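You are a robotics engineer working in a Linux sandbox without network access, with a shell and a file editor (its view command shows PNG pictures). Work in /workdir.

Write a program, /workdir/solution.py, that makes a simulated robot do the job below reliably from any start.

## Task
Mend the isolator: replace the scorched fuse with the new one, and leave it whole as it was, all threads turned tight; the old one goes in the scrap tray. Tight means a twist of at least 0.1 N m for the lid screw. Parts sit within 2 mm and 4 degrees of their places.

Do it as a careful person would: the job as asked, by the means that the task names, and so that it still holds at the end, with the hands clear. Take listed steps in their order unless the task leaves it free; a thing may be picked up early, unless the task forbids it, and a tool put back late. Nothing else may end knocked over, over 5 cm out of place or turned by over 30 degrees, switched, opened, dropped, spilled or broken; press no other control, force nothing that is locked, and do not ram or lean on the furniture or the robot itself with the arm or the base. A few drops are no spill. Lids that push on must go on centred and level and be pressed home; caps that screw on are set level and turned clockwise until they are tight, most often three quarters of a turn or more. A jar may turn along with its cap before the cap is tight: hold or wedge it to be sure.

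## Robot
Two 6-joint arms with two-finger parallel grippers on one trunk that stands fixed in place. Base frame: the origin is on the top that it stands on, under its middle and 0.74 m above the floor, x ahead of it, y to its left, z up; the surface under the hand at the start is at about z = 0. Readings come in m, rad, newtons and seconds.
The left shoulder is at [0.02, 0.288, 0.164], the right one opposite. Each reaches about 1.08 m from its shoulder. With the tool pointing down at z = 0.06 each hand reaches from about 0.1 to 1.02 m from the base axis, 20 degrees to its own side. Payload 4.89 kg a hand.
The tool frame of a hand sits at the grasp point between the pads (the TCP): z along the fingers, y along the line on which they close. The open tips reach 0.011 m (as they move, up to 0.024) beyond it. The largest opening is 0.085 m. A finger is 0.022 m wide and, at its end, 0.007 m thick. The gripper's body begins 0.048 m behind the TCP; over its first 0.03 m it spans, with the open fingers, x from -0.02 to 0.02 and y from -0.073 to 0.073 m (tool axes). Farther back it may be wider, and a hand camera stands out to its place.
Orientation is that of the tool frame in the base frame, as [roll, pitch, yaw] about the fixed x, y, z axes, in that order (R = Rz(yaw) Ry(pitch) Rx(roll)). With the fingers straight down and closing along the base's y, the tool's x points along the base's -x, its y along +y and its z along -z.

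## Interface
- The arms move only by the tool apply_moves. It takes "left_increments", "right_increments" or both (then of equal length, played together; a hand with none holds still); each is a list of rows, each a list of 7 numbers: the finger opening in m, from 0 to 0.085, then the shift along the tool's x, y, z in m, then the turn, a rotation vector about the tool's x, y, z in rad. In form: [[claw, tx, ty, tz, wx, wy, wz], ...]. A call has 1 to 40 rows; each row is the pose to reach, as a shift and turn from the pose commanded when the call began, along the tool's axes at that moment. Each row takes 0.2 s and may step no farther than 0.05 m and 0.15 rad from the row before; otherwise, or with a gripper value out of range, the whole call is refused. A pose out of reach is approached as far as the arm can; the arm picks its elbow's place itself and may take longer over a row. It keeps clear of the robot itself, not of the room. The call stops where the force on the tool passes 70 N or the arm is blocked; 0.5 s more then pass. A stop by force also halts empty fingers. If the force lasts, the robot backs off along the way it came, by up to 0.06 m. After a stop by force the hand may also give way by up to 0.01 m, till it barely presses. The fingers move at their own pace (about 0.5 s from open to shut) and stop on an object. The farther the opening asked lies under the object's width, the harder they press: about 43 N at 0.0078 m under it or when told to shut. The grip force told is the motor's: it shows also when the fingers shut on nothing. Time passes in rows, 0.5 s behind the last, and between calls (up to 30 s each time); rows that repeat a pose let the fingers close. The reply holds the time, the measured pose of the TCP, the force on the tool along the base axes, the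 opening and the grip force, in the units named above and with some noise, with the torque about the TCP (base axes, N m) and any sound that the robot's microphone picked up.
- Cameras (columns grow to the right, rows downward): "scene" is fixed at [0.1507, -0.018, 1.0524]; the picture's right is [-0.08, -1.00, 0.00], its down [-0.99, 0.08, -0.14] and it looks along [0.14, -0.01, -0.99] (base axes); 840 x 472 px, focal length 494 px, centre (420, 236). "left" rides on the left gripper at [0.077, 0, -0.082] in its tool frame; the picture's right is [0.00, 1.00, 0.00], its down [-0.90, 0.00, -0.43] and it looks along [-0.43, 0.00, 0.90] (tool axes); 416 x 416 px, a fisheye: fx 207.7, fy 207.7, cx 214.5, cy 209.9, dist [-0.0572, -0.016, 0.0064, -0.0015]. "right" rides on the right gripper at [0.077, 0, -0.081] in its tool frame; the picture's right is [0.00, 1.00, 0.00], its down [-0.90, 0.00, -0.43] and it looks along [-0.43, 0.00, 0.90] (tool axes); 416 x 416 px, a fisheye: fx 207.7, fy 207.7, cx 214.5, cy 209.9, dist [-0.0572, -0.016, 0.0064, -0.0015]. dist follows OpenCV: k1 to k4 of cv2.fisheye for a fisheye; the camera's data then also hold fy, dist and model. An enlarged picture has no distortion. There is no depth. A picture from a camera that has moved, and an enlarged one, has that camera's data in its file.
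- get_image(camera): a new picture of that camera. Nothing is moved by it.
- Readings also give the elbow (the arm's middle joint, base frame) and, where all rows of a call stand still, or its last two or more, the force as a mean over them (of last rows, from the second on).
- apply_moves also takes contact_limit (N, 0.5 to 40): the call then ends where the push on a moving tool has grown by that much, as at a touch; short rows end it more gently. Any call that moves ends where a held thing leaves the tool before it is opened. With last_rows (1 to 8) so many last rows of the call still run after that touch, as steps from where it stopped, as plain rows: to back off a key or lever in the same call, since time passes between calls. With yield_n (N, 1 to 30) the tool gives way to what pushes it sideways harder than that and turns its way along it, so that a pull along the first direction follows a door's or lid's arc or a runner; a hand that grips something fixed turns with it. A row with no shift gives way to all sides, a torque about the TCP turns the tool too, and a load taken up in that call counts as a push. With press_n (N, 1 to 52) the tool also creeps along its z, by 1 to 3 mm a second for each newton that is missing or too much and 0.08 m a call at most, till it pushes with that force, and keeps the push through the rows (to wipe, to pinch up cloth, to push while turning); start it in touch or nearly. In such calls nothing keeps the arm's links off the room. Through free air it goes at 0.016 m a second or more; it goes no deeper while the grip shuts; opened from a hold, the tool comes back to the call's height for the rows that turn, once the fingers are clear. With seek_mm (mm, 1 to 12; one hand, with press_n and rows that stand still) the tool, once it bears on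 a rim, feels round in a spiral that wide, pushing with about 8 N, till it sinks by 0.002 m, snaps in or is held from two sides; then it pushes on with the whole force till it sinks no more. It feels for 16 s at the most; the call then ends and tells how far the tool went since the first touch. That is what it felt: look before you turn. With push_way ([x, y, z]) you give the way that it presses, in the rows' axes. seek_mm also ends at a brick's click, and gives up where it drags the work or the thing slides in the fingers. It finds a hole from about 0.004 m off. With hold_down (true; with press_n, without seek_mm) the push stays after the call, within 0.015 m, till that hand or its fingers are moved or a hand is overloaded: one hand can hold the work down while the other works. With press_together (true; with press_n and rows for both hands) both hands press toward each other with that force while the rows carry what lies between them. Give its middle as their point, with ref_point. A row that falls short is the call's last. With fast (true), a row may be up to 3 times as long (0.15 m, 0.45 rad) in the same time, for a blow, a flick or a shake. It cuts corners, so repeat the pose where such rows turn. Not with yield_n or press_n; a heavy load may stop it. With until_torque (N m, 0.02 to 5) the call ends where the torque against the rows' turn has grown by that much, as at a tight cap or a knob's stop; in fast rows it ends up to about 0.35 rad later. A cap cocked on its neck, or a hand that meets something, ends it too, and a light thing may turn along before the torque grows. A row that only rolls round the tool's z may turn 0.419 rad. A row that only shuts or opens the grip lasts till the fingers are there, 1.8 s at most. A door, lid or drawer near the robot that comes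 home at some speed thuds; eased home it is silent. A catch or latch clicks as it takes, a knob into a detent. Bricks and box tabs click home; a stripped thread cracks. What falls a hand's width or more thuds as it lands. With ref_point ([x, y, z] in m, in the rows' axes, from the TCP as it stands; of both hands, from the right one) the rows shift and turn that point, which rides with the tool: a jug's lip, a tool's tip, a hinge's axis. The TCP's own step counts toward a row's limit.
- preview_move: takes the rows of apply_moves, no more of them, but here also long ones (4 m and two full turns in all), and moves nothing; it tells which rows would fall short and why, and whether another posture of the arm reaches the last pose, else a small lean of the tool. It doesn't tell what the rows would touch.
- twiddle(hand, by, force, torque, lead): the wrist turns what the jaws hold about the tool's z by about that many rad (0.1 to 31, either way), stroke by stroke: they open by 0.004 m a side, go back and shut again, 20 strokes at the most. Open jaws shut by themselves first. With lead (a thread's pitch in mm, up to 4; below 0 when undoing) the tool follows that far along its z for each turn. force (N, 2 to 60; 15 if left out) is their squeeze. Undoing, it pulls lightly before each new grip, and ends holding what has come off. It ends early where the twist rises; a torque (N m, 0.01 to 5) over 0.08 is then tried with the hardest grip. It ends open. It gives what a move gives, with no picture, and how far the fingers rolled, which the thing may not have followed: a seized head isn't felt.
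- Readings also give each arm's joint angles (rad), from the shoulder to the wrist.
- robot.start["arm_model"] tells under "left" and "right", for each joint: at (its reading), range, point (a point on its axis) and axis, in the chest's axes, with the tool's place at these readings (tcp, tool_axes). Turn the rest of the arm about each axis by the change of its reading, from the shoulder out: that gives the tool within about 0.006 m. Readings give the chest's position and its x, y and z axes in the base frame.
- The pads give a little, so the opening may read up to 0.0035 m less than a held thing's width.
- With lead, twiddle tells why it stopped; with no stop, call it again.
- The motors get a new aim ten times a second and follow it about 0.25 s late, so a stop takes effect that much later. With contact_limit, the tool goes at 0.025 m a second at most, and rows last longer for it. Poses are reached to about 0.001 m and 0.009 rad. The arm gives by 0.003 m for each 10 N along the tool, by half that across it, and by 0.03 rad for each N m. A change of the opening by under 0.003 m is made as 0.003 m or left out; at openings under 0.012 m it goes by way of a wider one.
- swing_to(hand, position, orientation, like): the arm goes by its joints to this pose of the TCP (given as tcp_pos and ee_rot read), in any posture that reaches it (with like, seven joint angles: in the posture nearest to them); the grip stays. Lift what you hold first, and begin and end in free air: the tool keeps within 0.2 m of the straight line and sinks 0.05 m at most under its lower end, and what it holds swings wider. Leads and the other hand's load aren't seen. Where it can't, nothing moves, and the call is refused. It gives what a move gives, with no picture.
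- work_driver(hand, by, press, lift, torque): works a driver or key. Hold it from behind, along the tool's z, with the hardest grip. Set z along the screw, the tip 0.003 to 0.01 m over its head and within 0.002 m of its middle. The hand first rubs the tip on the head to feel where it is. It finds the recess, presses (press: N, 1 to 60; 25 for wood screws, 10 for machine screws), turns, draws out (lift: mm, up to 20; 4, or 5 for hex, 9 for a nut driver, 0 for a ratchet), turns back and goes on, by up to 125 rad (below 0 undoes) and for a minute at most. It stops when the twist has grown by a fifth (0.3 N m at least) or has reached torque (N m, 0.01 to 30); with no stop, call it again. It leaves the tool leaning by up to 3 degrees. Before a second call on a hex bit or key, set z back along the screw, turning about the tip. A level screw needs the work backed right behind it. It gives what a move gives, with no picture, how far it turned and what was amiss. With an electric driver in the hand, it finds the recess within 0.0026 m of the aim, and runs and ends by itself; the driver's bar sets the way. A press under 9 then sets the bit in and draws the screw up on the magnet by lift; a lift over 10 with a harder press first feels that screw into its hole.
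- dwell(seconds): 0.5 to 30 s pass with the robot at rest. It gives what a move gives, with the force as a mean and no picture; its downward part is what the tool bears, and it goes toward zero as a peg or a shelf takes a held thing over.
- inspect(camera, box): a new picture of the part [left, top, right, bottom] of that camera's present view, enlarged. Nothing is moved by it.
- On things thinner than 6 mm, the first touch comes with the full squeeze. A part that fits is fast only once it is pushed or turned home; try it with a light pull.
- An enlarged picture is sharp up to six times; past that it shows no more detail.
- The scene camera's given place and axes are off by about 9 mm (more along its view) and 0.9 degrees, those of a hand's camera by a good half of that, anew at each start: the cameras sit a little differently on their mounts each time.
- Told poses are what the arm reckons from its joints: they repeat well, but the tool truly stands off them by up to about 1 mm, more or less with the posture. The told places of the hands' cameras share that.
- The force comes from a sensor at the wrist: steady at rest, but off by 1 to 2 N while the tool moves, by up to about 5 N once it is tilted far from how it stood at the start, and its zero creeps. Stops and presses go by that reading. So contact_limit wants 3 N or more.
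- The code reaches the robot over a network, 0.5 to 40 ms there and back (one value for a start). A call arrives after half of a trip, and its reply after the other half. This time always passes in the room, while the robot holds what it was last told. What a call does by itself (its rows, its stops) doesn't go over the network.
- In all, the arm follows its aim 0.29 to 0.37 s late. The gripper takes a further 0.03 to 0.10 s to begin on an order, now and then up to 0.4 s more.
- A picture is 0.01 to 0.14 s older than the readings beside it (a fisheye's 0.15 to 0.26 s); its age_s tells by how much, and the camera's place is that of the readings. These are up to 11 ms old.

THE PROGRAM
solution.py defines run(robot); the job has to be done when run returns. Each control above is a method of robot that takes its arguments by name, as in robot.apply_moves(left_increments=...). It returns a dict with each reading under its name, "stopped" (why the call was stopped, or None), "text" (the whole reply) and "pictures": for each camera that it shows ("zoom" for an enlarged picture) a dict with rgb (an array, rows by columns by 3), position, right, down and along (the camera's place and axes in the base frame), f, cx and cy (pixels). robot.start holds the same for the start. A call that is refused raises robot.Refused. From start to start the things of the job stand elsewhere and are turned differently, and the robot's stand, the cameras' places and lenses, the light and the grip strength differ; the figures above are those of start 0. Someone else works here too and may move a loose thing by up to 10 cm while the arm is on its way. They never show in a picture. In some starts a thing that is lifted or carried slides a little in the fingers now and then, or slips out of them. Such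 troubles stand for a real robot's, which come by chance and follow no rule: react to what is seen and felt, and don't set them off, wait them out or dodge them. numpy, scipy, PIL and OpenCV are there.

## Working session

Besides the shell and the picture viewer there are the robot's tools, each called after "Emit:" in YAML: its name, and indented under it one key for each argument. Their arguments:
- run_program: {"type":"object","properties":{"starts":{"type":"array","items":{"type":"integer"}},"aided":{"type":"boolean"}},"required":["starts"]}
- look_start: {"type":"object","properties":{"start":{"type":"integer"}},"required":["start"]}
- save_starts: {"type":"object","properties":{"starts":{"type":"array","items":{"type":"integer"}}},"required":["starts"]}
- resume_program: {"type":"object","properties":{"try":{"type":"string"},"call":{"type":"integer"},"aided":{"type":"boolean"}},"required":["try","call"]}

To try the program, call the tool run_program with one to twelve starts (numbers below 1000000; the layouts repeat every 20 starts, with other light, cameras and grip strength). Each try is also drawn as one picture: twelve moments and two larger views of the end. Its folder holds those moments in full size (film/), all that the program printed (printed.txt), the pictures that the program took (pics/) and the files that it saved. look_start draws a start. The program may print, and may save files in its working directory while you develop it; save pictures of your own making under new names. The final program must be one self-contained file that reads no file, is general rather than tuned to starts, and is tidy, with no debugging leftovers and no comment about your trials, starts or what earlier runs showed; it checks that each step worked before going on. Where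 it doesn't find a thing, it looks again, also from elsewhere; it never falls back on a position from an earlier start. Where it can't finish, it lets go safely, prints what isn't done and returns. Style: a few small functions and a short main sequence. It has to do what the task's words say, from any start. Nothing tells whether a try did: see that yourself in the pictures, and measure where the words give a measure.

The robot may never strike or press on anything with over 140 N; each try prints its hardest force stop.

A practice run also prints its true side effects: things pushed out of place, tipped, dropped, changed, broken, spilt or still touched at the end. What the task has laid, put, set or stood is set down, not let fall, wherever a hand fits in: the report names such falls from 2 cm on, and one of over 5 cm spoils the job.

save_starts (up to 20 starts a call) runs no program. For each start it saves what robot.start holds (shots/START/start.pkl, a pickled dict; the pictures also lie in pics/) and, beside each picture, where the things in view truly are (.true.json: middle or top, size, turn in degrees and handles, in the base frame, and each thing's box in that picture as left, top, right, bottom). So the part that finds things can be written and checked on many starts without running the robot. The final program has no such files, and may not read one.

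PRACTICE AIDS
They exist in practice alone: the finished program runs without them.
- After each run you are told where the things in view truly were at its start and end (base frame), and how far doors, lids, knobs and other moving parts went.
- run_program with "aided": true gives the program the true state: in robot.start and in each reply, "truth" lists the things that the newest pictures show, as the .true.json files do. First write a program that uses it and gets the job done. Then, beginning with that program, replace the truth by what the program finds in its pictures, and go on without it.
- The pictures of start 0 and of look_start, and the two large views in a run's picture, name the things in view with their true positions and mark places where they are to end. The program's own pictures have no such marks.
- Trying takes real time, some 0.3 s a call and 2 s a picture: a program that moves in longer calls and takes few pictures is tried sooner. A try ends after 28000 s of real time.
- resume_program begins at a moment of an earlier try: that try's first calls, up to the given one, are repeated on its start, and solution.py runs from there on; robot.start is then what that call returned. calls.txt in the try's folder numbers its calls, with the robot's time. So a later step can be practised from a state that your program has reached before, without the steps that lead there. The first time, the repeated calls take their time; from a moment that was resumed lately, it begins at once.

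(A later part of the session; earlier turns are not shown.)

```bash
cd /workdir; cat dev/e4.py dev/e7.py dev/e8.py | cut -c1-220; tail -40 runs/015_start0/printed.txt | cut -c1-260
```

```text
def run(robot):
    a=Arm(robot,'right'); l=Arm(robot,'left'); tr=robot.start['truth']
    lid=TT(tr,'isolator lid')[0]; c=np.array(lid['centre']); c[2]=0; y=np.radians(lid['yaw'])
    L=lambda x,yy,z: c+Rz(y)@[x,yy,z]
    a.go(L(-0.015,0,0.3),down(y),claw=0.03)
    a.go(L(-0.015,0,0.12))
    a.go(L(-0.015,0,0.081),contact_limit=5,tag='down')
    a.go(claw=0.0,hold=3,tag='grip')
    for k in range(7):
        a.by([0,0,0.003],step=0.002,hold=2,tag='pull'); a.truth('isolator')
    a.by([0,0,-0.021],step=0.002)
    a.go(claw=0.03,hold=2); a.by([0,0,0.05])
    a.go(L(0.048,0,0.12),down(y+np.pi/2),claw=0.03)
    a.go(L(0.048,0,0.088),contact_limit=5,tag='down')
    a.go(claw=0.0,hold=3,tag='grip')
    a.by([0,0,0.02],step=0.002,tag='pull')
    a.by([0,0,0.04])
    a.go([0.35,0.03,0.15])
    a.go([0.35,0.03,0.065])
    a.go([0.35,0.03,0.05],contact_limit=4,step=0.002,tag='set')
    a.go(claw=0.03,hold=2)
    a.by([0,0,0.25]); a.truth('plug')
    d=TT(tr,'electric cross screwdriver')[0]; b=np.array(d['centre']); b[2]=0; dy=np.radians(d['yaw'])
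    D=lambda x,yy,z: b+Rz(dy)@[x,yy,z]
    a.go(D(0,0,0.3),down(dy),claw=0.07)
    a.go(D(0,0,0.24))
    a.go(D(0,0,0.19),contact_limit=4,tag='over')
    a.go(claw=0.0,hold=3,tag='grip'); a.truth('electric','block')
    a.by([0,0,0.1],step=0.02,hold=2,tag='lift'); a.truth('electric','block')
    a.zoom(a.p+[0,0,-0.15],33)
    a.go([0.36,-0.1,0.32],down(-np.pi/2),tag='meet'); a.truth('electric','way')
    bar=a.cp+[0,0,-0.082]
    R=down(-np.pi/2,-1.0)
    l.go(bar-R[:,2]*0.17,R,hold=2,tag='pre')
    l.zoom(bar+[0,0,-0.03],70)
    l.go(bar+[0,0,-0.005]-R[:,2]*0.005,R,hold=2,tag='at',contact_limit=4)
    for k in range(9):
        l.by([0.002 if k else 0.012,0,0],tag='push',hold=2); l.truth('way','electric cross screwdriver')
        if np.linalg.norm(l.F)>12: break
    l.zoom(bar,70)
    l.go(bar+[0,0,-0.005]-R[:,2]*0.005); l.truth('way','electric')
    l.go(bar-R[:,2]*0.17)
    l.zoom(bar+[0,0,-0.03],70)
    l.go([0.35,0.3,0.35],down(0))
def run(robot):
    a=Arm(robot,'right'); l=Arm(robot,'left'); a.claw=0.0
    TIP=0.184
    def wd(**k):
        a.read(robot.work_driver(hand='right',**k)); a.sync(); a.show('driver'); a.truth('lid screw','electric')
    a.by([0,0,0.03])
    s=np.array([0.232,-0.155,0])
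    a.go([s[0],s[1],0.09+TIP],down(0))
    a.go([s[0],s[1],0.066+TIP],hold=2,tag='above')
    wd(by=-60,press=10,lift=4,torque=2)
    a.go([s[0],s[1],0.3],down(0))
    a.go([0.435,-0.4055,0.3],down(np.radians(-72)))
    a.go([0.435,-0.4055,0.262],hold=2)
    a.go([0.435,-0.4055,0.18],contact_limit=4,step=0.005,tag='home')
    a.go(claw=0.07,hold=3); a.truth('electric','block')
    for z in (0.2,0.207,0.214):
        a.go([0.4345,-0.4055,z]); a.go(claw=0,hold=3,tag='grip'); a.go(claw=0.07,hold=3)
    a.by([0,0,0.08])
    for s,h in (((0.232,-0.155),(0.3143,-0.275)),((0.215,0.0205),(0.3157,-0.235))):
        a.go([*s,0.2],down(0),claw=0.025); a.go([*s,0.1])
        a.go([*s,0.083],contact_limit=4,tag='at')
        a.go(claw=0.006,hold=3,tag='grip')
        a.by([0,0,0.02],step=0.004); a.by([0,0,0.02]); a.truth('lid screw'); a.zoom(a.p+[0,0,-0.025],40); a.zoom([*s,0.055],33)
        a.go([*h,0.12]); a.go([*h,0.062],hold=2); a.zoom(a.p+[0,0,-0.035],40)
        a.go([*h,0.035],contact_limit=4,step=0.002,tag='stand'); a.truth('lid screw','stand')
        a.go(claw=0.025,hold=2); a.by([0,0,0.05]); a.truth('lid screw','stand'); a.zoom([*h,0.02],33)
        a.by([0,0,0.1])
    c=np.array([0.2237,-0.0672,0]); y=np.radians(-84.3)
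    L=lambda x,yy,z: c+Rz(y)@[x,yy,z]
    a.go(L(-0.01,0,0.2),down(y),claw=0.03)
    a.go(L(-0.01,0,0.1))
    a.go(L(-0.01,0,0.081),contact_limit=5,tag='down')
    a.go(claw=0.0,hold=3,tag='grip')
    a.by([0,0,0.012],step=0.002,tag='lift');a.by([0,0,0.06],tag='lift'); a.truth('isolator')
    a.go([0.5,0.03,0.15]); a.go([0.5,0.03,0.045]); a.go([0.5,0.03,0.02],contact_limit=4,step=0.002,tag='set')
    a.go(claw=0.03,hold=2); a.by([0,0,0.15]); a.truth('isolator')
    a.view(L(0,0,0.03),y+np.pi/2,0.3,0.443,75)
    print(a.truth(''))
    a.zoom(L(-0.02,0,0.03),36); a.zoom(L(0.06,0,0.03),36)
    a.view(L(-0.02,0,0.03),y+np.pi/2,0.22,0,55)
    a.view(L(-0.02,0,0.03),y,0.22,0,55)
def run(robot):
    a=Arm(robot,'right'); l=Arm(robot,'left'); a.claw=0.03
    c=np.array([0.2235,-0.0675,0]); y=np.radians(-84.3)
    L=lambda x,yy,z: c+Rz(y)@[x,yy,z]
    a.go(L(-0.03,0,0.1),down(y),claw=0.056)
    a.go(L(-0.03,0,0.05),contact_limit=4,step=0.004,tag='down')
    a.go(a.cp+[0,0,0.0035]); a.zoom(L(-0.03,0,0.04),70)
    a.go(claw=0.04,hold=3,tag='grip')
    for k in range(4):
        a.by([0,0,0.003],step=0.002,tag='lift',hold=2); a.truth('guard')
    a.by([0,0,0.06]); a.zoom(a.p+[0,0,-0.03],75)
    a.go([0.22,0.17,0.13]); a.go([0.22,0.17,0.04]); a.go([0.22,0.17,0.015],contact_limit=4,step=0.002,tag='set')
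    a.go(claw=0.06,hold=2); a.by([0,0,0.15],claw=0.085); a.truth('guard')
    a.view([0.22,0.17,0.005],y,0.22,0,55)
    a.view(L(0,0,0.03),y+np.pi/2,0.3,0.443,75)
    print([t for t in a.truth('xx') if 'fuse' in t['name']])
    a.zoom(L(-0.03,0,0.03),36)
    a.view(L(-0.03,0,0.03),y+np.pi/2,0.22,0,50)
    a.view(L(-0.03,0,0.03),y,0.22,0,50)
    a.view(L(-0.03,0,0.03),y,0.2,-0.4,45)
    a.go(L(-0.03,0,0.15),down(y))
grip           t451.3 r p[0.2194 0.1701 0.0254] e[-3.141  0.     1.672] F[-0.7 -0.7 -0.1] M[ 0.11 -0.13  0.  ] gap 0.044 gf 16.3 stop  []
guard          t458.6 r p[ 0.2213 -0.0376  0.0554] e[-3.141  0.     1.672] F[-0.3  0.3  0.6] M[-0.08 -0.07  0.01] gap 0.044 gf 16.6 stop stopped in row 10 (right hand): the force on the tool changed by as much as was asked; the []
      [('yellow fuse gu', [0.221, -0.038, 0.037], -84.0, 0, None)]
      [('yellow fuse gu', [0.221, -0.038, 0.037], -84.0, 0, None)]
grip           t468.6 r p[0.4986 0.0215 0.0357] e[3.14  0.    1.672] F[-1.4  0.5 -0.2] M[-0.09 -0.26  0.03] gap 0.012 gf 42.7 stop  []
lid            t476.6 r p[ 0.2231 -0.0669  0.0818] e[-3.141 -0.001  1.672] F[-1.6 -0.1  0.2] M[ 0.14 -0.23  0.02] gap 0.012 gf 42.8 stop stopped in row 11 (right hand): the force on the tool changed by as much as was asked; the []
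      [('isolator', [0.217, -0.068, 0.026], -84.0, 0, None), ('isolator lid', [0.223, -0.067, 0.059], -84.0, 0, None)]
      [('isolator', [0.217, -0.068, 0.026], -84.0, 0, None), ('isolator lid', [0.223, -0.067, 0.059], -84.0, 0, None)]
view           t482.9 r p[ 0.1928 -0.0702  0.1983] e[-3.138  0.005 -3.046] F[-0.3 -0.2 -0.1] M[ 0.02 -0.05 -0.04] gap 0.03 gf 0.1 stop  []
at             t487.9 r p[ 0.3139 -0.2751  0.0463] e[-3.138  0.002  3.14 ] F[-0.5 -0.2  0.9] M[ 0.02 -0.09  0.  ] gap 0.0252 gf 0.1 stop  []
grip           t489.6 r p[ 0.3139 -0.2751  0.0465] e[-3.138  0.002  3.14 ] F[-0.9 -0.4  0.5] M[ 0.03 -0.14 -0.01] gap 0.0108 gf 25.4 stop  []
      [('lid screw', [0.315, -0.234, 0.017], -108.0, 0, None), ('lid screw', [0.315, -0.275, 0.097], -28.0, 3, None)]
over           t495.6 r p[ 0.2318 -0.1548  0.1004] e[-3.138  0.002  3.14 ] F[-0.6  0.3  0.1] M[-0.04 -0.09  0.01] gap 0.0108 gf 25.1 stop  []
hole           t497.6 r p[ 0.2319 -0.1551  0.0906] e[-3.138  0.002  3.14 ] F[-0.2 -0.3 -0.3] M[ 0.03 -0.03 -0.02] gap 0.0108 gf 25.7 stop stopped in row 7 (right hand): the force on the tool changed by as much as was asked; the  []
      [('isolator', [0.217, -0.068, 0.026], -84.0, 0, None), ('isolator lid', [0.223, -0.067, 0.059], -84.0, 0, None), ('lid screw', [0.315, -0.234, 0.017], -108.0, 0, None), ('lid screw', [0.233, -0.155, 0.061], -28.0, 3, None)]
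      [('lid screw', [0.315, -0.234, 0.017], -108.0, 0, None), ('lid screw', [0.232, -0.155, 0.053], -75.0, 0, None)]
at             t505.6 r p[ 0.3148 -0.2342  0.0458] e[-3.1412 -0.002   3.14  ] F[-1.2  0.3  0. ] M[-0.06 -0.17 -0.02] gap 0.0244 gf 0.0 stop  []
grip           t507.3 r p[ 0.3148 -0.2341  0.0458] e[-3.1412 -0.002   3.14  ] F[-0.9  0.3  0.1] M[-0.05 -0.13 -0.02] gap 0.0104 gf 19.1 stop  []
      [('lid screw', [0.315, -0.235, 0.097], -108.0, 0, None), ('lid screw', [0.232, -0.155, 0.053], -75.0, 0, None)]
over           t513.8 r p[0.215  0.0204 0.1007] e[ 3.14  -0.002  3.14 ] F[ 0.1 -0.2  0.5] M[0.02 0.   0.  ] gap 0.0104 gf 19.2 stop  []
hole           t516.8 r p[0.2148 0.0203 0.0815] e[-3.1412 -0.002   3.14  ] F[-0.6  0.1 -2.7] M[ 0.05 -0.09 -0.01] gap 0.0108 gf 19.2 stop stopped in row 11 (right hand): the force on the tool changed by as much as was asked; the []
      [('isolator', [0.217, -0.068, 0.026], -84.0, 0, None), ('isolator lid', [0.223, -0.067, 0.059], -84.0, 0, None), ('lid screw', [0.215, 0.02, 0.053], -109.0, 0, None), ('lid screw', [0.232, -0.155, 0.053], -75.0, 0, None)]
      [('lid screw', [0.215, 0.021, 0.053], -109.0, 0, None), ('lid screw', [0.232, -0.155, 0.053], -75.0, 0, None)]
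over           t528.6 r p[ 0.4348 -0.4064  0.1999] e[-3.141  0.     1.888] F[-1.3 -0.7 -0.3] M[ 0.09 -0.19 -0.01] gap 0.07 gf 0.1 stop  []
grip           t530.5 r p[ 0.4349 -0.4064  0.2004] e[-3.141  0.     1.887] F[-1.5 -0.5  2.7] M[ 0.04 -0.16 -0.04] gap 0.042 gf 42.5 stop  []
meet           t534.7 r p[ 0.3595 -0.1007  0.3303] e[-3.14  -0.001  1.574] F[-0.2  0.1 -3.6] M[ 0.   -0.06 -0.02] gap 0.042 gf 42.3 stop  []
      [('electric cross', [0.359, -0.102, 0.288], -90.0, 1, None), ('way bar (green', [0.364, -0.101, 0.238], None, None, -0.005), ('electric cross', [0.359, -0.1, 0.185], None, None, 16024.2)]
pre            t538.5 l p[0.3592 0.0438 0.3297] e[-3.133  1.001  1.576] F[ 0.5  0.9 -1.1] M[-0.19  0.02 -0.09] gap 0.0852 gf 0.0 stop  []
at             t546.4 l p[ 0.3592 -0.0957  0.2359] e[-3.133  1.001  1.576] F[ 0.3  0.4 -1.2] M[-0.17  0.01 -0.05] gap 0.0852 gf 0.2 stop  []
push           t549.9 l p[ 0.338  -0.0952  0.2358] e[-3.133  1.001  1.576] F[ 0.6  0.4 -0.8] M[-0.09  0.   -0.1 ] gap 0.0852 gf 0.1 stop  ['heard: click']
      [('way bar (green', [0.355, -0.1, 0.238], None, None, 0.005), ('electric cross', [0.36, -0.102, 0.288], -90.0, 1, None), ('electric cross', [0.36, -0.099, 0.185], None, None, 16024.2)]
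above          t560.5 r p[ 0.232  -0.1547  0.2641] e[ 3.137  0.002 -3.14 ] F[-0.7  0.1 -2.9] M[-0.03 -0.09 -0.01] gap 0.042 gf 42.3 stop  []
      [('lid screw', [0.215, 0.021, 0.053], -109.0, 0, None), ('lid screw', [0.232, -0.155, 0.053], -75.0, 0, None), ('electric cross', [0.234, -0.154, 0.222], 0.0, 1, None), ('electric cross', [0.232, -0.154, 0.119], None, None, 16024.2)]
driver         t586.2 r p[ 0.2325 -0.1544  0.2517] e[-3.141  0.011 -3.121] F[-0.4 -0.3 -5.7] M[ 0.06 -0.06  0.09] gap 0.042 gf 43.1 stop the twist has grown ['heard: click', 'turned: 0.0', 'stopped: the twist has grown']
      [('isolator', [0.217, -0.068, 0.026], -84.0, 0, None), ('isolator lid', [0.223, -0.067, 0.059], -84.0, 0, None), ('lid screw', [0.215, 0.021, 0.053], -109.0, 0, None), ('lid screw', [0.232, -0.155, 0.049], -131.0, 0, None), ('electric cross', [0.234, -0.
above          t590.2 r p[0.2151 0.0199 0.2647] e[ 3.14  0.   -3.14] F[-0.9 -0.6 -3. ] M[ 0.07 -0.13 -0.02] gap 0.042 gf 42.9 stop  []
      [('lid screw', [0.215, 0.021, 0.053], -109.0, 0, None), ('lid screw', [0.232, -0.155, 0.049], -131.0, 0, None), ('electric cross', [0.216, 0.02, 0.223], 0.0, 1, None), ('electric cross', [0.214, 0.02, 0.119], None, None, 14532.4)]
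driver         t615.1 r p[0.2118 0.0209 0.2516] e[-3.14   0.024 -3.117] F[-0.6  0.4 -6.4] M[-0.06 -0.12  0.04] gap 0.042 gf 43.0 stop the twist has grown ['heard: click', 'turned: 0.0', 'stopped: the twist has grown']
      [('isolator', [0.217, -0.068, 0.026], -84.0, 0, None), ('isolator lid', [0.223, -0.067, 0.059], -84.0, 0, None), ('lid screw', [0.215, 0.02, 0.049], 153.0, 0, None), ('lid screw', [0.232, -0.155, 0.049], -131.0, 0, None), ('electric cross', [0.214, 0.021
```

```bash
mkdir -p /workdir/dev/src && cd /workdir/dev && cat > src/a_geom.py <<'E'
"""Mend the isolator: swap its scorched fuse for the new one and close it up again."""
from dataclasses import dataclass, field

import cv2
import numpy as np
from numpy.linalg import inv, norm
from scipy.optimize import least_squares
from scipy.spatial.transform import Rotation

UP = np.array([0., 0., 1.])


class Failed(Exception):
    """A step that could not be done."""


# ---------------------------------------------------------------- poses (4 x 4 matrices)

def at(x=0., y=0., z=0., yaw=0.):
    return spin(0, 0, yaw, (x, y, z))


def spin(wx, wy, wz, shift=(0, 0, 0)):
    pose = np.eye(4)
    pose[:3, :3], pose[:3, 3] = Rotation.from_rotvec([wx, wy, wz]).as_matrix(), shift
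    return pose


def down(x, y, z, yaw=0., lean=0.):
    """Fingers down; the camera looks along yaw, and a negative lean lowers it."""
    return at(x, y, z, yaw) @ spin(0, np.pi + lean, 0)


def raised(pose, height):
    return at(z=height) @ pose


def carry(pose, points):
    return np.asarray(points, float) @ pose[:3, :3].T + pose[:3, 3]


def rotvec(pose):
    return Rotation.from_matrix(pose[:3, :3]).as_rotvec()


def heading(pose):
    """Yaw of a level part or of a tool that leans about its closing axis."""
    return np.arctan2(-pose[0, 1], pose[1, 1])


def wrap(angle):
    return (angle + np.pi) % (2 * np.pi) - np.pi


def apart(a, b):
    return norm(a[:2, 3] - b[:2, 3])
E
cat > src/b_arm.py <<'E'


# ---------------------------------------------------------------- arms

def arm_shape(side, pose):
    """Swing angle, wrist roll and link spheres of the arm at a tool pose; None if out of reach."""
    base, z = np.array([0.06, -0.42 * side, 0.164]), pose[:3, 2]
    wrist = pose[:3, 3] - 0.242 * z
    dx, dy, _ = wrist - base
    if np.hypot(dx, dy) < 0.15:
        return None
    swing = np.arctan2(dy, dx) - side * np.arcsin(0.134 / np.hypot(dx, dy))
    out = np.array([np.cos(swing), np.sin(swing), 0])
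    inward = side * np.cross(UP, out)
    link = -side * np.cross(inward, z)
    link /= max(norm(link), 1e-6)
    knuckle = wrist - 0.1 * link
    fore = knuckle - 0.127 * inward
    reach, rise = (fore - base) @ out, (fore - base)[2]
    span = np.hypot(reach, rise)
    if not 0.14 < span < 0.8:
        return None
    pitch = np.arctan2(rise, reach) + np.arccos((0.425 ** 2 + span ** 2 - 0.392 ** 2) / (0.85 * span))
    elbow = base + 0.425 * (np.cos(pitch) * out + np.sin(pitch) * UP)
    centres = np.vstack([np.linspace(base, elbow, 7) + 0.145 * inward, np.linspace(elbow, fore, 7), knuckle, wrist])
    roll = np.arctan2(pose[:3, 0] @ np.cross(z, link), -pose[:3, 0] @ link)
    return swing, roll, np.c_[centres, np.full(len(centres), 0.065)]


GRIPPER = np.array([[0, 0.035, -0.06, 0.033], [0, -0.035, -0.06, 0.033], [0, 0, -0.11, 0.047],
                    [0, 0, -0.175, 0.05], [0.08, 0, -0.095, 0.032]])
POST = (at(0.02, 0, 0.5), np.array([0.05, 0.04, 0.5]))


def box_distance(points, pose, half):
    outside = np.abs(carry(inv(pose), points)) - half
    return norm(np.maximum(outside, 0), axis=1) + np.minimum(outside.max(axis=1), 0)


class Hand:
    """One arm with its gripper and camera."""

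    def __init__(self, robot, name):
        self.robot, self.name = robot, name
        self.side = 1 if name == 'right' else -1
        self.claw = 0.085
        self.mount = np.eye(4)
        self.read(robot.start)

    def read(self, reply):
        self.pose = np.eye(4)
        self.pose[:3, :3] = Rotation.from_euler('xyz', reply[self.name + '_ee_rot']).as_matrix()
        self.pose[:3, 3] = reply[self.name + '_tcp_pos']
        self.force = np.array(reply[self.name + '_ft_force'])
        self.moment = np.array(reply[self.name + '_moment'])
        self.gap = reply[self.name + '_finger_gap']
        self.text, self.stopped = reply['text'], reply['stopped']

    def rows(self, poses):
        steps = [inv(self.pose) @ pose for pose in poses]
        return {self.name + '_increments': [[self.claw, *map(float, s[:3, 3]), *map(float, rotvec(s))] for s in steps]}

    def play(self, poses, **options):
        """Run through the poses, one row each; False if the call was stopped."""
        while poses:
            self.read(self.robot.apply_moves(**self.rows(poses[:20]), **options))
            poses = poses[20:]
            if self.stopped:
                return False
            if poses:
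                poses = line(self.pose, poses[0]) + poses[1:]
        return True

    def slide(self, goal, step=0.04, rest=0, **options):
        return self.play(line(self.pose, goal, step) + [goal] * rest, **options)

    def jaws(self, opening):
        self.claw = opening
        self.play([self.pose] * 3)


def line(start, goal, step=0.04):
    shift, turn = goal[:3, 3] - start[:3, 3], rotvec(inv(start) @ goal)
    count = int(max(norm(shift) / step, norm(turn) / 0.13)) + 1
    return [at(*shift * k) @ start @ spin(*turn * k) for k in np.arange(1, count + 1) / count]


def sweep(side, start, goal, curved):
    """Rows from start to goal, straight or round the arm's base, without winding up the wrist."""
    base = np.array([0.06, -0.42 * side])
    ends = [complex(*(pose[:2, 3] - base)) for pose in (start, goal)]
    (swing0, roll0, _), (swing1, roll1, _) = arm_shape(side, start), arm_shape(side, goal)
    yaw = swing1 - swing0 - (roll1 - roll0)
    yaw += wrap(heading(goal) - heading(start) - yaw)
    rest = rotvec(inv(at(yaw=yaw) @ start) @ goal)
    count = int(max(1.6 * norm(goal[:3, 3] - start[:3, 3]) / 0.045, (abs(yaw) + norm(rest)) / 0.13)) + 1
    poses = []
    for k in np.arange(1, count + 1) / count:
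        point = ends[0] * (ends[1] / ends[0]) ** k if curved else ends[0] + (ends[1] - ends[0]) * k
        pose = at(yaw=yaw * k) @ start @ spin(*rest * k)
        pose[:3, 3] = *(base + [point.real, point.imag]), start[2, 3] + (goal[2, 3] - start[2, 3]) * k
        poses.append(pose)
    return poses
E
cat > t_common.py <<'E'


import pickle
np.set_printoptions(precision=4, suppress=True, linewidth=200)
def tru(reply,name): return [t for t in reply['truth'] if t['name']==name]
def tpose(t,z=0): return at(*t['centre'][:2],z,np.radians(t['yaw']))
def go(h,goal,rest=0):
    h.play(sweep(h.side,h.pose,goal,True)+[goal]*rest)
    if norm(h.pose[:3,3]-goal[:3,3])>0.004: print('SHORT',goal[:3,3],h.pose[:3,3],h.text[-300:])
LOG=[]
def keep(tag,h,r,cam=None):
    p=r['pictures'][cam or h.name]
    LOG.append(dict(tag=tag,pic=p,pose=h.pose.copy(),gap=h.gap,truth=r.get('truth')))
    return p
def dump():
    for e in LOG:
        if not isinstance(e['pic']['rgb'],bytes): e['pic']=dict(e['pic'],rgb=cv2.imencode('.png',e['pic']['rgb'])[1].tobytes())
    pickle.dump(LOG,open('log.pkl','wb'))
def proj0(pic,P):
    A=np.array([pic['right'],pic['down'],pic['along']]); X=(np.array(P)-pic['position'])@A.T
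    r=np.hypot(X[0],X[1]); th=np.arctan2(r,X[2]); k=pic['dist']
    d=th*(1+k[0]*th**2+k[1]*th**4+k[2]*th**6+k[3]*th**8)/max(r,1e-9)
    return pic['f']*d*X[0]+pic['cx'],pic['fy']*d*X[1]+pic['cy']
def zoom0(tag,h,P,half,wide=False):
    r=h.robot.get_image(camera=h.name); h.read(r); pic=r['pictures'][h.name]
    if wide: keep(tag+'_w',h,r)
    u=proj0(pic,P); u=np.clip(u,half,415-half)
    r=h.robot.inspect(camera=h.name,box=[int(u[0]-half),int(u[1]-half),int(u[0]+half),int(u[1]+half)])
    keep(tag,h,r,'zoom')
E
cat > t1.py <<'E'
def run(robot):
    a,l=Hand(robot,'right'),Hand(robot,'left')
    for h in (a,l): h.slide(raised(h.pose,0.37-h.pose[2,3]))
    go(l,down(0.40,0.45,0.37))
    T={}
    for y in (-0.45,-0.15,0.15):
        go(a,down(0.37,y,0.37),2)
        r=robot.get_image(camera='right'); keep('survey',a,r)
        for t in r['truth']: T[t['name']]=t
    L=tpose(T['isolator lid']); y0=heading(L)
    for yaw,lean,z in ((1.2,0,0.2),(2.6,0,0.2),(-0.4,0,0.2),(-1.8,0,0.2)):
        g=down(L[0,3],L[1,3],z,yaw,lean); g=at(0.05*np.cos(yaw),0.05*np.sin(yaw))@g
        go(a,g,2); zoom0('cal',a,L[:3,3]+[0,0,.05],105,True)
    go(a,raised(a.pose,0.13))
    for name,z,half,dz in (('screw stand',0.16,55,0.01),('new fuse',0.16,50,0.01),('scrap tray',0.2,70,0.01),('electric cross screwdriver',0.33,85,0.15)):
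        if name not in T: print('missing',name); continue
        P=tpose(T[name]); g=down(P[0,3]+0.03,P[1,3]+(0.05 if z>0.3 else 0),max(z,0.2 if P[1,3]<-0.3 and P[0,3]<0.3 else 0),-1.57 if z>0.3 else 0)
        if arm_shape(1,g) is None: print('no reach',name); continue
        if name=='new fuse' and (P[0,3]<0.2 or P[1,3]<-0.34): g=down(P[0,3]+0.08,P[1,3]+0.04,0.3,0)
        go(a,raised(g,0.33-g[2,3])); go(a,g,2); zoom0(name,a,P[:3,3]+[0,0,dz],half); go(a,raised(g,0.33-g[2,3]))
    dump()
E
cat > mk.sh <<'E'
#!/bin/bash
# mk.sh test : src/*.py + t_common.py + test -> solution.py ; mk.sh alone : final
cd /workdir/dev
if [ -z "$1" ]; then cat src/*.py > ../solution.py; else cat src/*.py t_common.py $1.py > ../solution.py; fi
E
./mk.sh t1; python3 - <<'E'
exec(open('/workdir/solution.py').read())
print(down(0,0,0)[:3,:3].round(2), heading(down(0,0,0,1.0,-0.5)), heading(at(yaw=1.0)))
import sys; sys.path.insert(0,'/workdir/dev'); import kin
print(np.abs(kin.down(1.0,-0.5)-down(0,0,0,1.0,-0.5)[:3,:3]).max())
for sd in (1,-1):
  for yaw in (0,1,-1): print(sd,yaw,arm_shape(sd,down(0.4,-0.1,0.2,yaw))[:2])
E
```

```text
[[-1.  0.  0.]
 [ 0.  1.  0.]
 [-0.  0. -1.]] 1.0 1.0
1.1102230246251565e-16
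1 0 (np.float64(0.4640144798349328), np.float64(-0.4640144798349328))
1 1 (np.float64(0.4640144798349329), np.float64(0.5359855201650671))
1 -1 (np.float64(0.4640144798349329), np.float64(-1.4640144798349328))
-1 0 (np.float64(-0.7743332444001494), np.float64(0.7743332444001494))
-1 1 (np.float64(-0.7743332444001494), np.float64(1.7743332444001494))
-1 -1 (np.float64(-0.7743332444001494), np.float64(-0.22566675559985058))
```

```bash
cd /workdir/dev && sed -i 's/yaw = swing1 - swing0 - (roll1 - roll0)/yaw = swing1 - swing0 + roll1 - roll0/' src/b_arm.py && ./mk.sh t1
```

```text
(no output)
```

Emit:
run_program:
  starts: [0,1,6,7,12,14,16,19]
  aided: true

```text
start 0: the program crashed; ended at 18 s after 11 calls; force stops 0; side effects: none; picture: runs/018_start0/film.png
truly, at the start (base frame, m): isolator middle [0.219, -0.066, 0.026], turned -84.0 degrees; isolator lid middle [0.225, -0.065, 0.059], turned -84.0 degrees; new fuse middle [0.46, -0.15, 0.011], turned -80.0 degrees; lid screw middle [0.216, 0.023, 0.049], turned -84.0 degrees; lid screw middle [0.235, -0.152, 0.049], turned -84.0 degrees; orange service plug middle [0.231, -0.113, 0.057], turned -84.0 degrees; scrap top [0.37, 0.185, 0.004], turned -88.0 degrees; electric cross screwdriver middle [0.434, -0.406, 0.159], turned -72.0 degrees; way bar (green end pushed in: it drives in; red: o middle [0.429, -0.407, 0.108], slid to 0.005 (shut -0.005, open 0.005); leaflet middle [0.692, -0.159, 0.133], turned -90.0 degrees; electric cross screwdriver shaft middle [0.435, -0.406, 0.055], turned to -0.0 degrees (shut 0.0, open 360.0); tool block middle [0.435, -0.405, 0.035], turned -72.0 degrees; fuse rest middle [0.4, -0.255, 0.009], turned -87.0 degrees; scrap tray middle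 [0.37, 0.185, 0.011], turned -88.0 degrees; screw stand middle [0.315, -0.255, 0.009], turned -92.0 degrees
truly, at the end (base frame, m): isolator middle [0.219, -0.066, 0.026], turned -84.0 degrees; isolator lid middle [0.225, -0.065, 0.059], turned -84.0 degrees; new fuse middle [0.46, -0.15, 0.011], turned -80.0 degrees; lid screw middle [0.216, 0.023, 0.049], turned -84.0 degrees; lid screw middle [0.235, -0.152, 0.049], turned -84.0 degrees; orange service plug middle [0.231, -0.113, 0.057], turned -84.0 degrees; scrap top [0.37, 0.185, 0.004], turned -88.0 degrees; scrap tray middle [0.37, 0.185, 0.011], turned -88.0 degrees; screw stand middle [0.315, -0.255, 0.009], turned -92.0 degrees; fuse rest middle [0.4, -0.255, 0.009], turned -87.0 degrees; electric cross screwdriver middle [0.434, -0.406, 0.159], turned -72.0 degrees; way bar (green end pushed in: it drives in; red: o middle [0.429, -0.407, 0.108], slid to 0.005 (shut -0.005, open 0.005)
truly, parts that move: way bar (green end pushed in: it drives in; red: o slides from -5 (shut) to 5 (open) mm: 5 at the start, 5 to 5 on the way, 5 at the end; electric cross screwdriver shaft turns from 0 (shut) to 360 (open) degrees: -0 at the start, -0 to -0 on the way, -0 at the end
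Traceback (most recent call last):
  File "solution.py", line 201, in run
    go(a,g,2); zoom0('cal',a,L[:3,3]+[0,0,.05],105,True)
               ~~~~~^^^^^^^^^^^^^^^^^^^^^^^^^^^^^^^^^^^^
  File "solution.py", line 184, in zoom0
    r=h.robot.get_image(camera=h.name); h.read(r); pic=r['pictures'][h.name]
                                        ~~~~~~^^^
  File "solution.py", line 108, in read
    self.pose[:3, :3] = Rotation.from_euler('xyz', reply[self.name + '_ee_rot']).as_matrix()
                                                   ~~~~~^^^^^^^^^^^^^^^^^^^^^^^
KeyError: 'right_ee_rot'

start 1: the program crashed; ended at 18 s after 11 calls; force stops 0; side effects: none; picture: runs/018_start1/film.png
truly, at the start (base frame, m): isolator middle [0.201, -0.115, 0.026], turned -149.0 degrees; isolator lid middle [0.205, -0.12, 0.059], turned -149.0 degrees; new fuse middle [0.45, -0.232, 0.011], turned 31.0 degrees; lid screw middle [0.28, -0.075, 0.049], turned -149.0 degrees; lid screw middle [0.129, -0.166, 0.049], turned -149.0 degrees; orange service plug middle [0.164, -0.145, 0.057], turned -149.0 degrees; scrap top [0.32, 0.135, 0.004], turned -88.0 degrees; leaflet middle [0.645, -0.05, 0.133], turned -90.0 degrees; electric cross screwdriver middle [0.219, -0.465, 0.159], turned -105.0 degrees; way bar (green end pushed in: it drives in; red: o middle [0.215, -0.464, 0.108], slid to 0.005 (shut -0.005, open 0.005); tool block middle [0.22, -0.465, 0.035], turned -105.0 degrees; fuse rest middle [0.35, -0.305, 0.009], turned -87.0 degrees; screw stand middle [0.265, -0.305, 0.009], turned -92.0 degrees; return tags bin middle [0.695, 0.41, 0.04], turned -88.0 degrees; scrap tray middle [0.32, 0.135, 0.011], turned -88.0 degrees
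truly, at the end (base frame, m): isolator middle [0.201, -0.115, 0.026], turned -149.0 degrees; isolator lid middle [0.205, -0.12, 0.059], turned -149.0 degrees; new fuse middle [0.45, -0.232, 0.011], turned 31.0 degrees; lid screw middle [0.28, -0.075, 0.049], turned -149.0 degrees; lid screw middle [0.129, -0.166, 0.049], turned -149.0 degrees; orange service plug middle [0.164, -0.145, 0.057], turned -149.0 degrees; scrap top [0.32, 0.135, 0.004], turned -88.0 degrees; scrap tray middle [0.32, 0.135, 0.011], turned -88.0 degrees; screw stand middle [0.265, -0.305, 0.009], turned -92.0 degrees; fuse rest middle [0.35, -0.305, 0.009], turned -87.0 degrees; electric cross screwdriver middle [0.219, -0.465, 0.159], turned -105.0 degrees; way bar (green end pushed in: it drives in; red: o middle [0.215, -0.464, 0.108], slid to 0.005 (shut -0.005, open 0.005); tool block middle [0.22, -0.465, 0.035], turned -105.0 degrees; leaflet middle [0.645, -0.05, 0.133], turned -90.0 degrees
truly, parts that move: way bar (green end pushed in: it drives in; red: o slides from -5 (shut) to 5 (open) mm: 5 at the start, 5 to 5 on the way, 5 at the end; electric cross screwdriver shaft turns from 0 (shut) to 360 (open) degrees: -0 at the start, -0 to -0 on the way, -0 at the end
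Traceback (most recent call last):
  File "solution.py", line 201, in run
    go(a,g,2); zoom0('cal',a,L[:3,3]+[0,0,.05],105,True)
               ~~~~~^^^^^^^^^^^^^^^^^^^^^^^^^^^^^^^^^^^^
  File "solution.py", line 184, in zoom0
    r=h.robot.get_image(camera=h.name); h.read(r); pic=r['pictures'][h.name]
                                        ~~~~~~^^^
  File "solution.py", line 108, in read
    self.pose[:3, :3] = Rotation.from_euler('xyz', reply[self.name + '_ee_rot']).as_matrix()
                                                   ~~~~~^^^^^^^^^^^^^^^^^^^^^^^
KeyError: 'right_ee_rot'

start 6: the program crashed; ended at 20 s after 11 calls; force stops 0; side effects: none; picture: runs/018_start6/film.png
truly, at the start (base frame, m): isolator middle [0.154, -0.144, 0.026], turned -102.0 degrees; isolator lid middle [0.16, -0.145, 0.059], turned -102.0 degrees; new fuse middle [0.385, -0.212, 0.011], turned -149.0 degrees; lid screw middle [0.179, -0.059, 0.049], turned -102.0 degrees; lid screw middle [0.141, -0.231, 0.049], turned -102.0 degrees; orange service plug middle [0.15, -0.192, 0.057], turned -102.0 degrees; scrap top [0.27, 0.085, 0.004], turned -88.0 degrees; electric cross screwdriver middle [0.31, -0.48, 0.159], turned -72.0 degrees; way bar (green end pushed in: it drives in; red: o middle [0.306, -0.481, 0.108], slid to 0.005 (shut -0.005, open 0.005); leaflet middle [0.594, -0.159, 0.133], turned -91.0 degrees; electric cross screwdriver shaft middle [0.311, -0.48, 0.055], turned to -0.0 degrees (shut 0.0, open 360.0); scrap tray middle [0.27, 0.085, 0.011], turned -88.0 degrees; tool block middle [0.311, -0.48, 0.035], turned -72.0 degrees; fuse rest middle [0.3, -0.355, 0.009], turned -87.0 degrees
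truly, at the end (base frame, m): isolator middle [0.154, -0.144, 0.026], turned -102.0 degrees; isolator lid middle [0.16, -0.145, 0.059], turned -102.0 degrees; new fuse middle [0.385, -0.212, 0.011], turned -149.0 degrees; lid screw middle [0.179, -0.059, 0.049], turned -102.0 degrees; lid screw middle [0.141, -0.231, 0.049], turned -102.0 degrees; orange service plug middle [0.15, -0.192, 0.057], turned -102.0 degrees; scrap top [0.27, 0.085, 0.004], turned -88.0 degrees; scrap tray middle [0.27, 0.085, 0.011], turned -88.0 degrees; screw stand middle [0.215, -0.355, 0.009], turned -92.0 degrees; fuse rest middle [0.3, -0.355, 0.009], turned -87.0 degrees; electric cross screwdriver middle [0.31, -0.48, 0.159], turned -72.0 degrees; way bar (green end pushed in: it drives in; red: o middle [0.306, -0.481, 0.108], slid to 0.005 (shut -0.005, open 0.005); electric cross screwdriver shaft middle [0.311, -0.48, 0.055], turned to -0.0 degrees (shut 0.0, open 360.0); leaflet middle [0.594, -0.159, 0.133], turned -91.0 degrees; return tags bin middle [0.645, 0.36, 0.04], turned -88.0 degrees; tool block middle [0.311, -0.48, 0.035], turned -72.0 degrees
truly, parts that move: way bar (green end pushed in: it drives in; red: o slides from -5 (shut) to 5 (open) mm: 5 at the start, 5 to 5 on the way, 5 at the end; electric cross screwdriver shaft turns from 0 (shut) to 360 (open) degrees: -0 at the start, -0 to -0 on the way, -0 at the end
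Traceback (most recent call last):
  File "solution.py", line 201, in run
    go(a,g,2); zoom0('cal',a,L[:3,3]+[0,0,.05],105,True)
               ~~~~~^^^^^^^^^^^^^^^^^^^^^^^^^^^^^^^^^^^^
  File "solution.py", line 184, in zoom0
    r=h.robot.get_image(camera=h.name); h.read(r); pic=r['pictures'][h.name]
                                        ~~~~~~^^^
  File "solution.py", line 108, in read
    self.pose[:3, :3] = Rotation.from_euler('xyz', reply[self.name + '_ee_rot']).as_matrix()
                                                   ~~~~~^^^^^^^^^^^^^^^^^^^^^^^
KeyError: 'right_ee_rot'

start 7: the program crashed; ended at 19 s after 11 calls; force stops 0; side effects: none; picture: runs/018_start7/film.png
truly, at the start (base frame, m): isolator middle [0.308, -0.137, 0.026], turned -19.0 degrees; isolator lid middle [0.31, -0.131, 0.059], turned -19.0 degrees; new fuse middle [0.411, -0.443, 0.011], turned -136.0 degrees; lid screw middle [0.227, -0.102, 0.049], turned -19.0 degrees; lid screw middle [0.393, -0.16, 0.049], turned -19.0 degrees; orange service plug middle [0.355, -0.146, 0.057], turned -19.0 degrees; scrap top [0.37, 0.135, 0.004], turned -88.0 degrees; electric cross screwdriver middle [0.306, -0.442, 0.159], turned -73.0 degrees; leaflet middle [0.655, -0.124, 0.133], turned -91.0 degrees; scrap tray middle [0.37, 0.135, 0.011], turned -88.0 degrees; electric cross screwdriver shaft middle [0.307, -0.442, 0.055], turned to -0.0 degrees (shut 0.0, open 360.0); fuse rest middle [0.4, -0.305, 0.009], turned -87.0 degrees; tool block middle [0.307, -0.442, 0.035], turned -73.0 degrees
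truly, at the end (base frame, m): isolator middle [0.308, -0.137, 0.026], turned -19.0 degrees; isolator lid middle [0.31, -0.131, 0.059], turned -19.0 degrees; new fuse middle [0.411, -0.443, 0.011], turned -136.0 degrees; lid screw middle [0.227, -0.102, 0.049], turned -19.0 degrees; lid screw middle [0.393, -0.16, 0.049], turned -19.0 degrees; orange service plug middle [0.355, -0.146, 0.057], turned -19.0 degrees; scrap top [0.37, 0.135, 0.004], turned -88.0 degrees; screw stand middle [0.315, -0.305, 0.009], turned -92.0 degrees; scrap tray middle [0.37, 0.135, 0.011], turned -88.0 degrees; fuse rest middle [0.4, -0.305, 0.009], turned -87.0 degrees; leaflet middle [0.655, -0.124, 0.133], turned -91.0 degrees; electric cross screwdriver middle [0.306, -0.442, 0.159], turned -73.0 degrees; way bar (green end pushed in: it drives in; red: o middle [0.302, -0.444, 0.108], slid to 0.005 (shut -0.005, open 0.005); tool block middle [0.307, -0.442, 0.035], turned -73.0 degrees
truly, parts that move: electric cross screwdriver shaft turns from 0 (shut) to 360 (open) degrees: -0 at the start, -0 to -0 on the way, -0 at the end; way bar (green end pushed in: it drives in; red: o slides from -5 (shut) to 5 (open) mm: 5 at the start, 5 to 5 on the way, 5 at the end
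Traceback (most recent call last):
  File "solution.py", line 201, in run
    go(a,g,2); zoom0('cal',a,L[:3,3]+[0,0,.05],105,True)
               ~~~~~^^^^^^^^^^^^^^^^^^^^^^^^^^^^^^^^^^^^
  File "solution.py", line 184, in zoom0
    r=h.robot.get_image(camera=h.name); h.read(r); pic=r['pictures'][h.name]
                                        ~~~~~~^^^
  File "solution.py", line 108, in read
    self.pose[:3, :3] = Rotation.from_euler('xyz', reply[self.name + '_ee_rot']).as_matrix()
                                                   ~~~~~^^^^^^^^^^^^^^^^^^^^^^^
KeyError: 'right_ee_rot'

start 12: the program crashed; ended at 18 s after 11 calls; force stops 0; side effects: none; picture: runs/018_start12/film.png
truly, at the start (base frame, m): isolator middle [0.426, -0.039, 0.026], turned -110.0 degrees; isolator lid middle [0.432, -0.041, 0.059], turned -110.0 degrees; new fuse middle [0.373, -0.189, 0.011], turned 30.0 degrees; lid screw middle [0.463, 0.041, 0.049], turned -110.0 degrees; lid screw middle [0.402, -0.124, 0.049], turned -110.0 degrees; orange service plug middle [0.416, -0.086, 0.057], turned -110.0 degrees; scrap top [0.37, 0.185, 0.004], turned -88.0 degrees; leaflet middle [0.689, -0.122, 0.133], turned -90.0 degrees; fuse rest middle [0.41, -0.295, 0.009], turned -68.0 degrees; scrap tray middle [0.37, 0.185, 0.011], turned -88.0 degrees; screw stand middle [0.315, -0.255, 0.009], turned -92.0 degrees; electric cross screwdriver middle [0.244, -0.431, 0.159], turned -114.0 degrees; way bar (green end pushed in: it drives in; red: o middle [0.24, -0.429, 0.108], slid to 0.005 (shut -0.005, open 0.005); tool block middle [0.245, -0.432, 0.035], turned -114.0 degrees; return tags bin middle [0.745, 0.46, 0.04], turned -88.0 degrees
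truly, at the end (base frame, m): isolator middle [0.426, -0.039, 0.026], turned -110.0 degrees; isolator lid middle [0.432, -0.041, 0.059], turned -110.0 degrees; new fuse middle [0.373, -0.189, 0.011], turned 30.0 degrees; lid screw middle [0.463, 0.041, 0.049], turned -110.0 degrees; lid screw middle [0.402, -0.124, 0.049], turned -110.0 degrees; orange service plug middle [0.416, -0.086, 0.057], turned -110.0 degrees; scrap top [0.37, 0.185, 0.004], turned -88.0 degrees; scrap tray middle [0.37, 0.185, 0.011], turned -88.0 degrees; leaflet middle [0.689, -0.122, 0.133], turned -90.0 degrees; screw stand middle [0.315, -0.255, 0.009], turned -92.0 degrees; fuse rest middle [0.41, -0.295, 0.009], turned -68.0 degrees
truly, parts that move: way bar (green end pushed in: it drives in; red: o slides from -5 (shut) to 5 (open) mm: 5 at the start, 5 to 5 on the way, 5 at the end
Traceback (most recent call last):
  File "solution.py", line 201, in run
    go(a,g,2); zoom0('cal',a,L[:3,3]+[0,0,.05],105,True)
               ~~~~~^^^^^^^^^^^^^^^^^^^^^^^^^^^^^^^^^^^^
  File "solution.py", line 184, in zoom0
    r=h.robot.get_image(camera=h.name); h.read(r); pic=r['pictures'][h.name]
                                        ~~~~~~^^^
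  File "solution.py", line 108, in read
    self.pose[:3, :3] = Rotation.from_euler('xyz', reply[self.name + '_ee_rot']).as_matrix()
                                                   ~~~~~^^^^^^^^^^^^^^^^^^^^^^^
KeyError: 'right_ee_rot'

start 14: the program crashed; ended at 19 s after 11 calls; force stops 0; side effects: none; picture: runs/018_start14/film.png
truly, at the start (base frame, m): isolator middle [0.313, -0.09, 0.026], turned -88.0 degrees; isolator lid middle [0.319, -0.09, 0.059], turned -88.0 degrees; lid screw middle [0.317, -0.002, 0.049], turned -88.0 degrees; lid screw middle [0.322, -0.178, 0.049], turned -88.0 degrees; orange service plug middle [0.32, -0.138, 0.057], turned -88.0 degrees; scrap top [0.32, 0.135, 0.004], turned -88.0 degrees; leaflet middle [0.527, -0.136, 0.133], turned -94.0 degrees; scrap tray middle [0.32, 0.135, 0.011], turned -88.0 degrees; return tags bin middle [0.695, 0.41, 0.04], turned -88.0 degrees; fuse rest middle [0.35, -0.305, 0.009], turned -87.0 degrees
truly, at the end (base frame, m): isolator middle [0.313, -0.09, 0.026], turned -88.0 degrees; isolator lid middle [0.319, -0.09, 0.059], turned -88.0 degrees; new fuse middle [0.173, -0.097, 0.011], turned -85.0 degrees; lid screw middle [0.317, -0.002, 0.049], turned -88.0 degrees; lid screw middle [0.322, -0.178, 0.049], turned -88.0 degrees; orange service plug middle [0.32, -0.138, 0.057], turned -88.0 degrees; scrap top [0.32, 0.135, 0.004], turned -88.0 degrees; leaflet middle [0.527, -0.136, 0.133], turned -94.0 degrees; scrap tray middle [0.32, 0.135, 0.011], turned -88.0 degrees; fuse rest middle [0.35, -0.305, 0.009], turned -87.0 degrees; screw stand middle [0.265, -0.305, 0.009], turned -92.0 degrees
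truly, parts that move: way bar (green end pushed in: it drives in; red: o slides from -5 (shut) to 5 (open) mm: 5 at the start, 5 to 5 on the way, 5 at the end
Traceback (most recent call last):
  File "solution.py", line 201, in run
    go(a,g,2); zoom0('cal',a,L[:3,3]+[0,0,.05],105,True)
               ~~~~~^^^^^^^^^^^^^^^^^^^^^^^^^^^^^^^^^^^^
  File "solution.py", line 184, in zoom0
    r=h.robot.get_image(camera=h.name); h.read(r); pic=r['pictures'][h.name]
                                        ~~~~~~^^^
  File "solution.py", line 108, in read
    self.pose[:3, :3] = Rotation.from_euler('xyz', reply[self.name + '_ee_rot']).as_matrix()
                                                   ~~~~~^^^^^^^^^^^^^^^^^^^^^^^
KeyError: 'right_ee_rot'

start 16: the program crashed; ended at 18 s after 11 calls; force stops 0; side effects: none; picture: runs/018_start16/film.png
truly, at the start (base frame, m): isolator middle [0.269, -0.114, 0.026], turned -105.0 degrees; isolator lid middle [0.275, -0.115, 0.059], turned -105.0 degrees; new fuse middle [0.101, -0.041, 0.011], turned -80.0 degrees; lid screw middle [0.298, -0.03, 0.049], turned -105.0 degrees; lid screw middle [0.253, -0.2, 0.049], turned -105.0 degrees; orange service plug middle [0.263, -0.162, 0.057], turned -105.0 degrees; scrap top [0.22, 0.135, 0.004], turned -88.0 degrees; leaflet middle [0.528, -0.07, 0.133], turned -90.0 degrees; electric cross screwdriver middle [0.211, -0.453, 0.159], turned -109.0 degrees; way bar (green end pushed in: it drives in; red: o middle [0.207, -0.452, 0.108], slid to 0.005 (shut -0.005, open 0.005); fuse rest middle [0.25, -0.305, 0.009], turned -87.0 degrees; electric cross screwdriver shaft middle [0.212, -0.454, 0.055], turned to -0.0 degrees (shut 0.0, open 360.0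)
truly, at the end (base frame, m): isolator middle [0.269, -0.114, 0.026], turned -105.0 degrees; isolator lid middle [0.275, -0.115, 0.059], turned -105.0 degrees; new fuse middle [0.101, -0.041, 0.011], turned -80.0 degrees; lid screw middle [0.298, -0.03, 0.049], turned -105.0 degrees; lid screw middle [0.253, -0.2, 0.049], turned -105.0 degrees; orange service plug middle [0.263, -0.162, 0.057], turned -105.0 degrees; scrap top [0.22, 0.135, 0.004], turned -88.0 degrees; leaflet middle [0.528, -0.07, 0.133], turned -90.0 degrees; scrap tray middle [0.22, 0.135, 0.011], turned -88.0 degrees; fuse rest middle [0.25, -0.305, 0.009], turned -87.0 degrees; screw stand middle [0.165, -0.305, 0.009], turned -92.0 degrees; return tags bin middle [0.595, 0.41, 0.04], turned -88.0 degrees; electric cross screwdriver middle [0.211, -0.453, 0.159], turned -109.0 degrees; way bar (green end pushed in: it drives in; red: o middle [0.207, -0.452, 0.108], slid to 0.005 (shut -0.005, open 0.005); tool block middle [0.212, -0.454, 0.035], turned -109.0 degrees
truly, parts that move: way bar (green end pushed in: it drives in; red: o slides from -5 (shut) to 5 (open) mm: 5 at the start, 5 to 5 on the way, 5 at the end; electric cross screwdriver shaft turns from 0 (shut) to 360 (open) degrees: -0 at the start, -0 to -0 on the way, -0 at the end
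Traceback (most recent call last):
  File "solution.py", line 201, in run
    go(a,g,2); zoom0('cal',a,L[:3,3]+[0,0,.05],105,True)
               ~~~~~^^^^^^^^^^^^^^^^^^^^^^^^^^^^^^^^^^^^
  File "solution.py", line 184, in zoom0
    r=h.robot.get_image(camera=h.name); h.read(r); pic=r['pictures'][h.name]
                                        ~~~~~~^^^
  File "solution.py", line 108, in read
    self.pose[:3, :3] = Rotation.from_euler('xyz', reply[self.name + '_ee_rot']).as_matrix()
                                                   ~~~~~^^^^^^^^^^^^^^^^^^^^^^^
KeyError: 'right_ee_rot'

start 19: the program crashed; ended at 18 s after 11 calls; force stops 0; side effects: none; picture: runs/018_start19/film.png
truly, at the start (base frame, m): isolator middle [0.251, -0.098, 0.026], turned -111.0 degrees; isolator lid middle [0.258, -0.101, 0.059], turned -111.0 degrees; new fuse middle [0.059, -0.172, 0.011], turned 172.0 degrees; lid screw middle [0.289, -0.018, 0.049], turned -111.0 degrees; lid screw middle [0.226, -0.183, 0.049], turned -111.0 degrees; orange service plug middle [0.241, -0.145, 0.057], turned -111.0 degrees; scrap top [0.22, 0.135, 0.004], turned -88.0 degrees; leaflet middle [0.518, 0.001, 0.133], turned -80.0 degrees; electric cross screwdriver middle [0.253, -0.456, 0.159], turned -118.0 degrees; way bar (green end pushed in: it drives in; red: o middle [0.249, -0.454, 0.108], slid to 0.005 (shut -0.005, open 0.005); tool block middle [0.254, -0.457, 0.035], turned -118.0 degrees; fuse rest middle [0.25, -0.305, 0.009], turned -87.0 degrees; screw stand middle [0.165, -0.305, 0.009], turned -92.0 degrees
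truly, at the end (base frame, m): isolator middle [0.251, -0.098, 0.026], turned -111.0 degrees; isolator lid middle [0.258, -0.101, 0.059], turned -111.0 degrees; new fuse middle [0.059, -0.172, 0.011], turned 172.0 degrees; lid screw middle [0.289, -0.018, 0.049], turned -111.0 degrees; lid screw middle [0.226, -0.183, 0.049], turned -111.0 degrees; orange service plug middle [0.241, -0.145, 0.057], turned -111.0 degrees; scrap top [0.22, 0.135, 0.004], turned -88.0 degrees; leaflet middle [0.518, 0.001, 0.133], turned -80.0 degrees; scrap tray middle [0.22, 0.135, 0.011], turned -88.0 degrees; fuse rest middle [0.25, -0.305, 0.009], turned -87.0 degrees; screw stand middle [0.165, -0.305, 0.009], turned -92.0 degrees; return tags bin middle [0.595, 0.41, 0.04], turned -88.0 degrees; electric cross screwdriver middle [0.253, -0.456, 0.159], turned -118.0 degrees; way bar (green end pushed in: it drives in; red: o middle [0.249, -0.454, 0.108], slid to 0.005 (shut -0.005, open 0.005); tool block middle [0.254, -0.457, 0.035], turned -118.0 degrees
truly, parts that move: way bar (green end pushed in: it drives in; red: o slides from -5 (shut) to 5 (open) mm: 5 at the start, 5 to 5 on the way, 5 at the end; electric cross screwdriver shaft turns from 0 (shut) to 360 (open) degrees: -0 at the start, -0 to -0 on the way, -0 at the end
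Traceback (most recent call last):
  File "solution.py", line 201, in run
    go(a,g,2); zoom0('cal',a,L[:3,3]+[0,0,.05],105,True)
               ~~~~~^^^^^^^^^^^^^^^^^^^^^^^^^^^^^^^^^^^^
  File "solution.py", line 184, in zoom0
    r=h.robot.get_image(camera=h.name); h.read(r); pic=r['pictures'][h.name]
                                        ~~~~~~^^^
  File "solution.py", line 108, in read
    self.pose[:3, :3] = Rotation.from_euler('xyz', reply[self.name + '_ee_rot']).as_matrix()
                                                   ~~~~~^^^^^^^^^^^^^^^^^^^^^^^
KeyError: 'right_ee_rot'
```

```bash
cd /workdir; ls runs runs/018*
```

```text
runs:
002_start9
003_start0
004_start0
005_start0
006_start0
007_start0
008_start0
009_start0
010_start0
011_start0
012_start0
013_start0
014_start0
015_start0
016_start0
017_start16
018_start0
018_start1
018_start12
018_start14
018_start16
018_start19
018_start6
018_start7

runs/018_start0:
calls.txt
film
film.png
pics
printed.txt
solution.py

runs/018_start1:
calls.txt
film
film.png
pics
printed.txt
solution.py

runs/018_start12:
calls.txt
film
film.png
pics
printed.txt
solution.py

runs/018_start14:
calls.txt
film
film.png
pics
printed.txt
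solution.py

runs/018_start16:
calls.txt
film
film.png
pics
printed.txt
solution.py

runs/018_start19:
calls.txt
film
film.png
pics
printed.txt
solution.py

runs/018_start6:
calls.txt
film
film.png
pics
printed.txt
solution.py

runs/018_start7:
calls.txt
film
film.png
pics
printed.txt
solution.py
```

```bash
cd /workdir/dev && sed -i 's/r=h.robot.get_image(camera=h.name); h.read(r); pic/r=h.robot.get_image(camera=h.name); pic/' t_common.py && ./mk.sh t1
```

```text
(no output)
```

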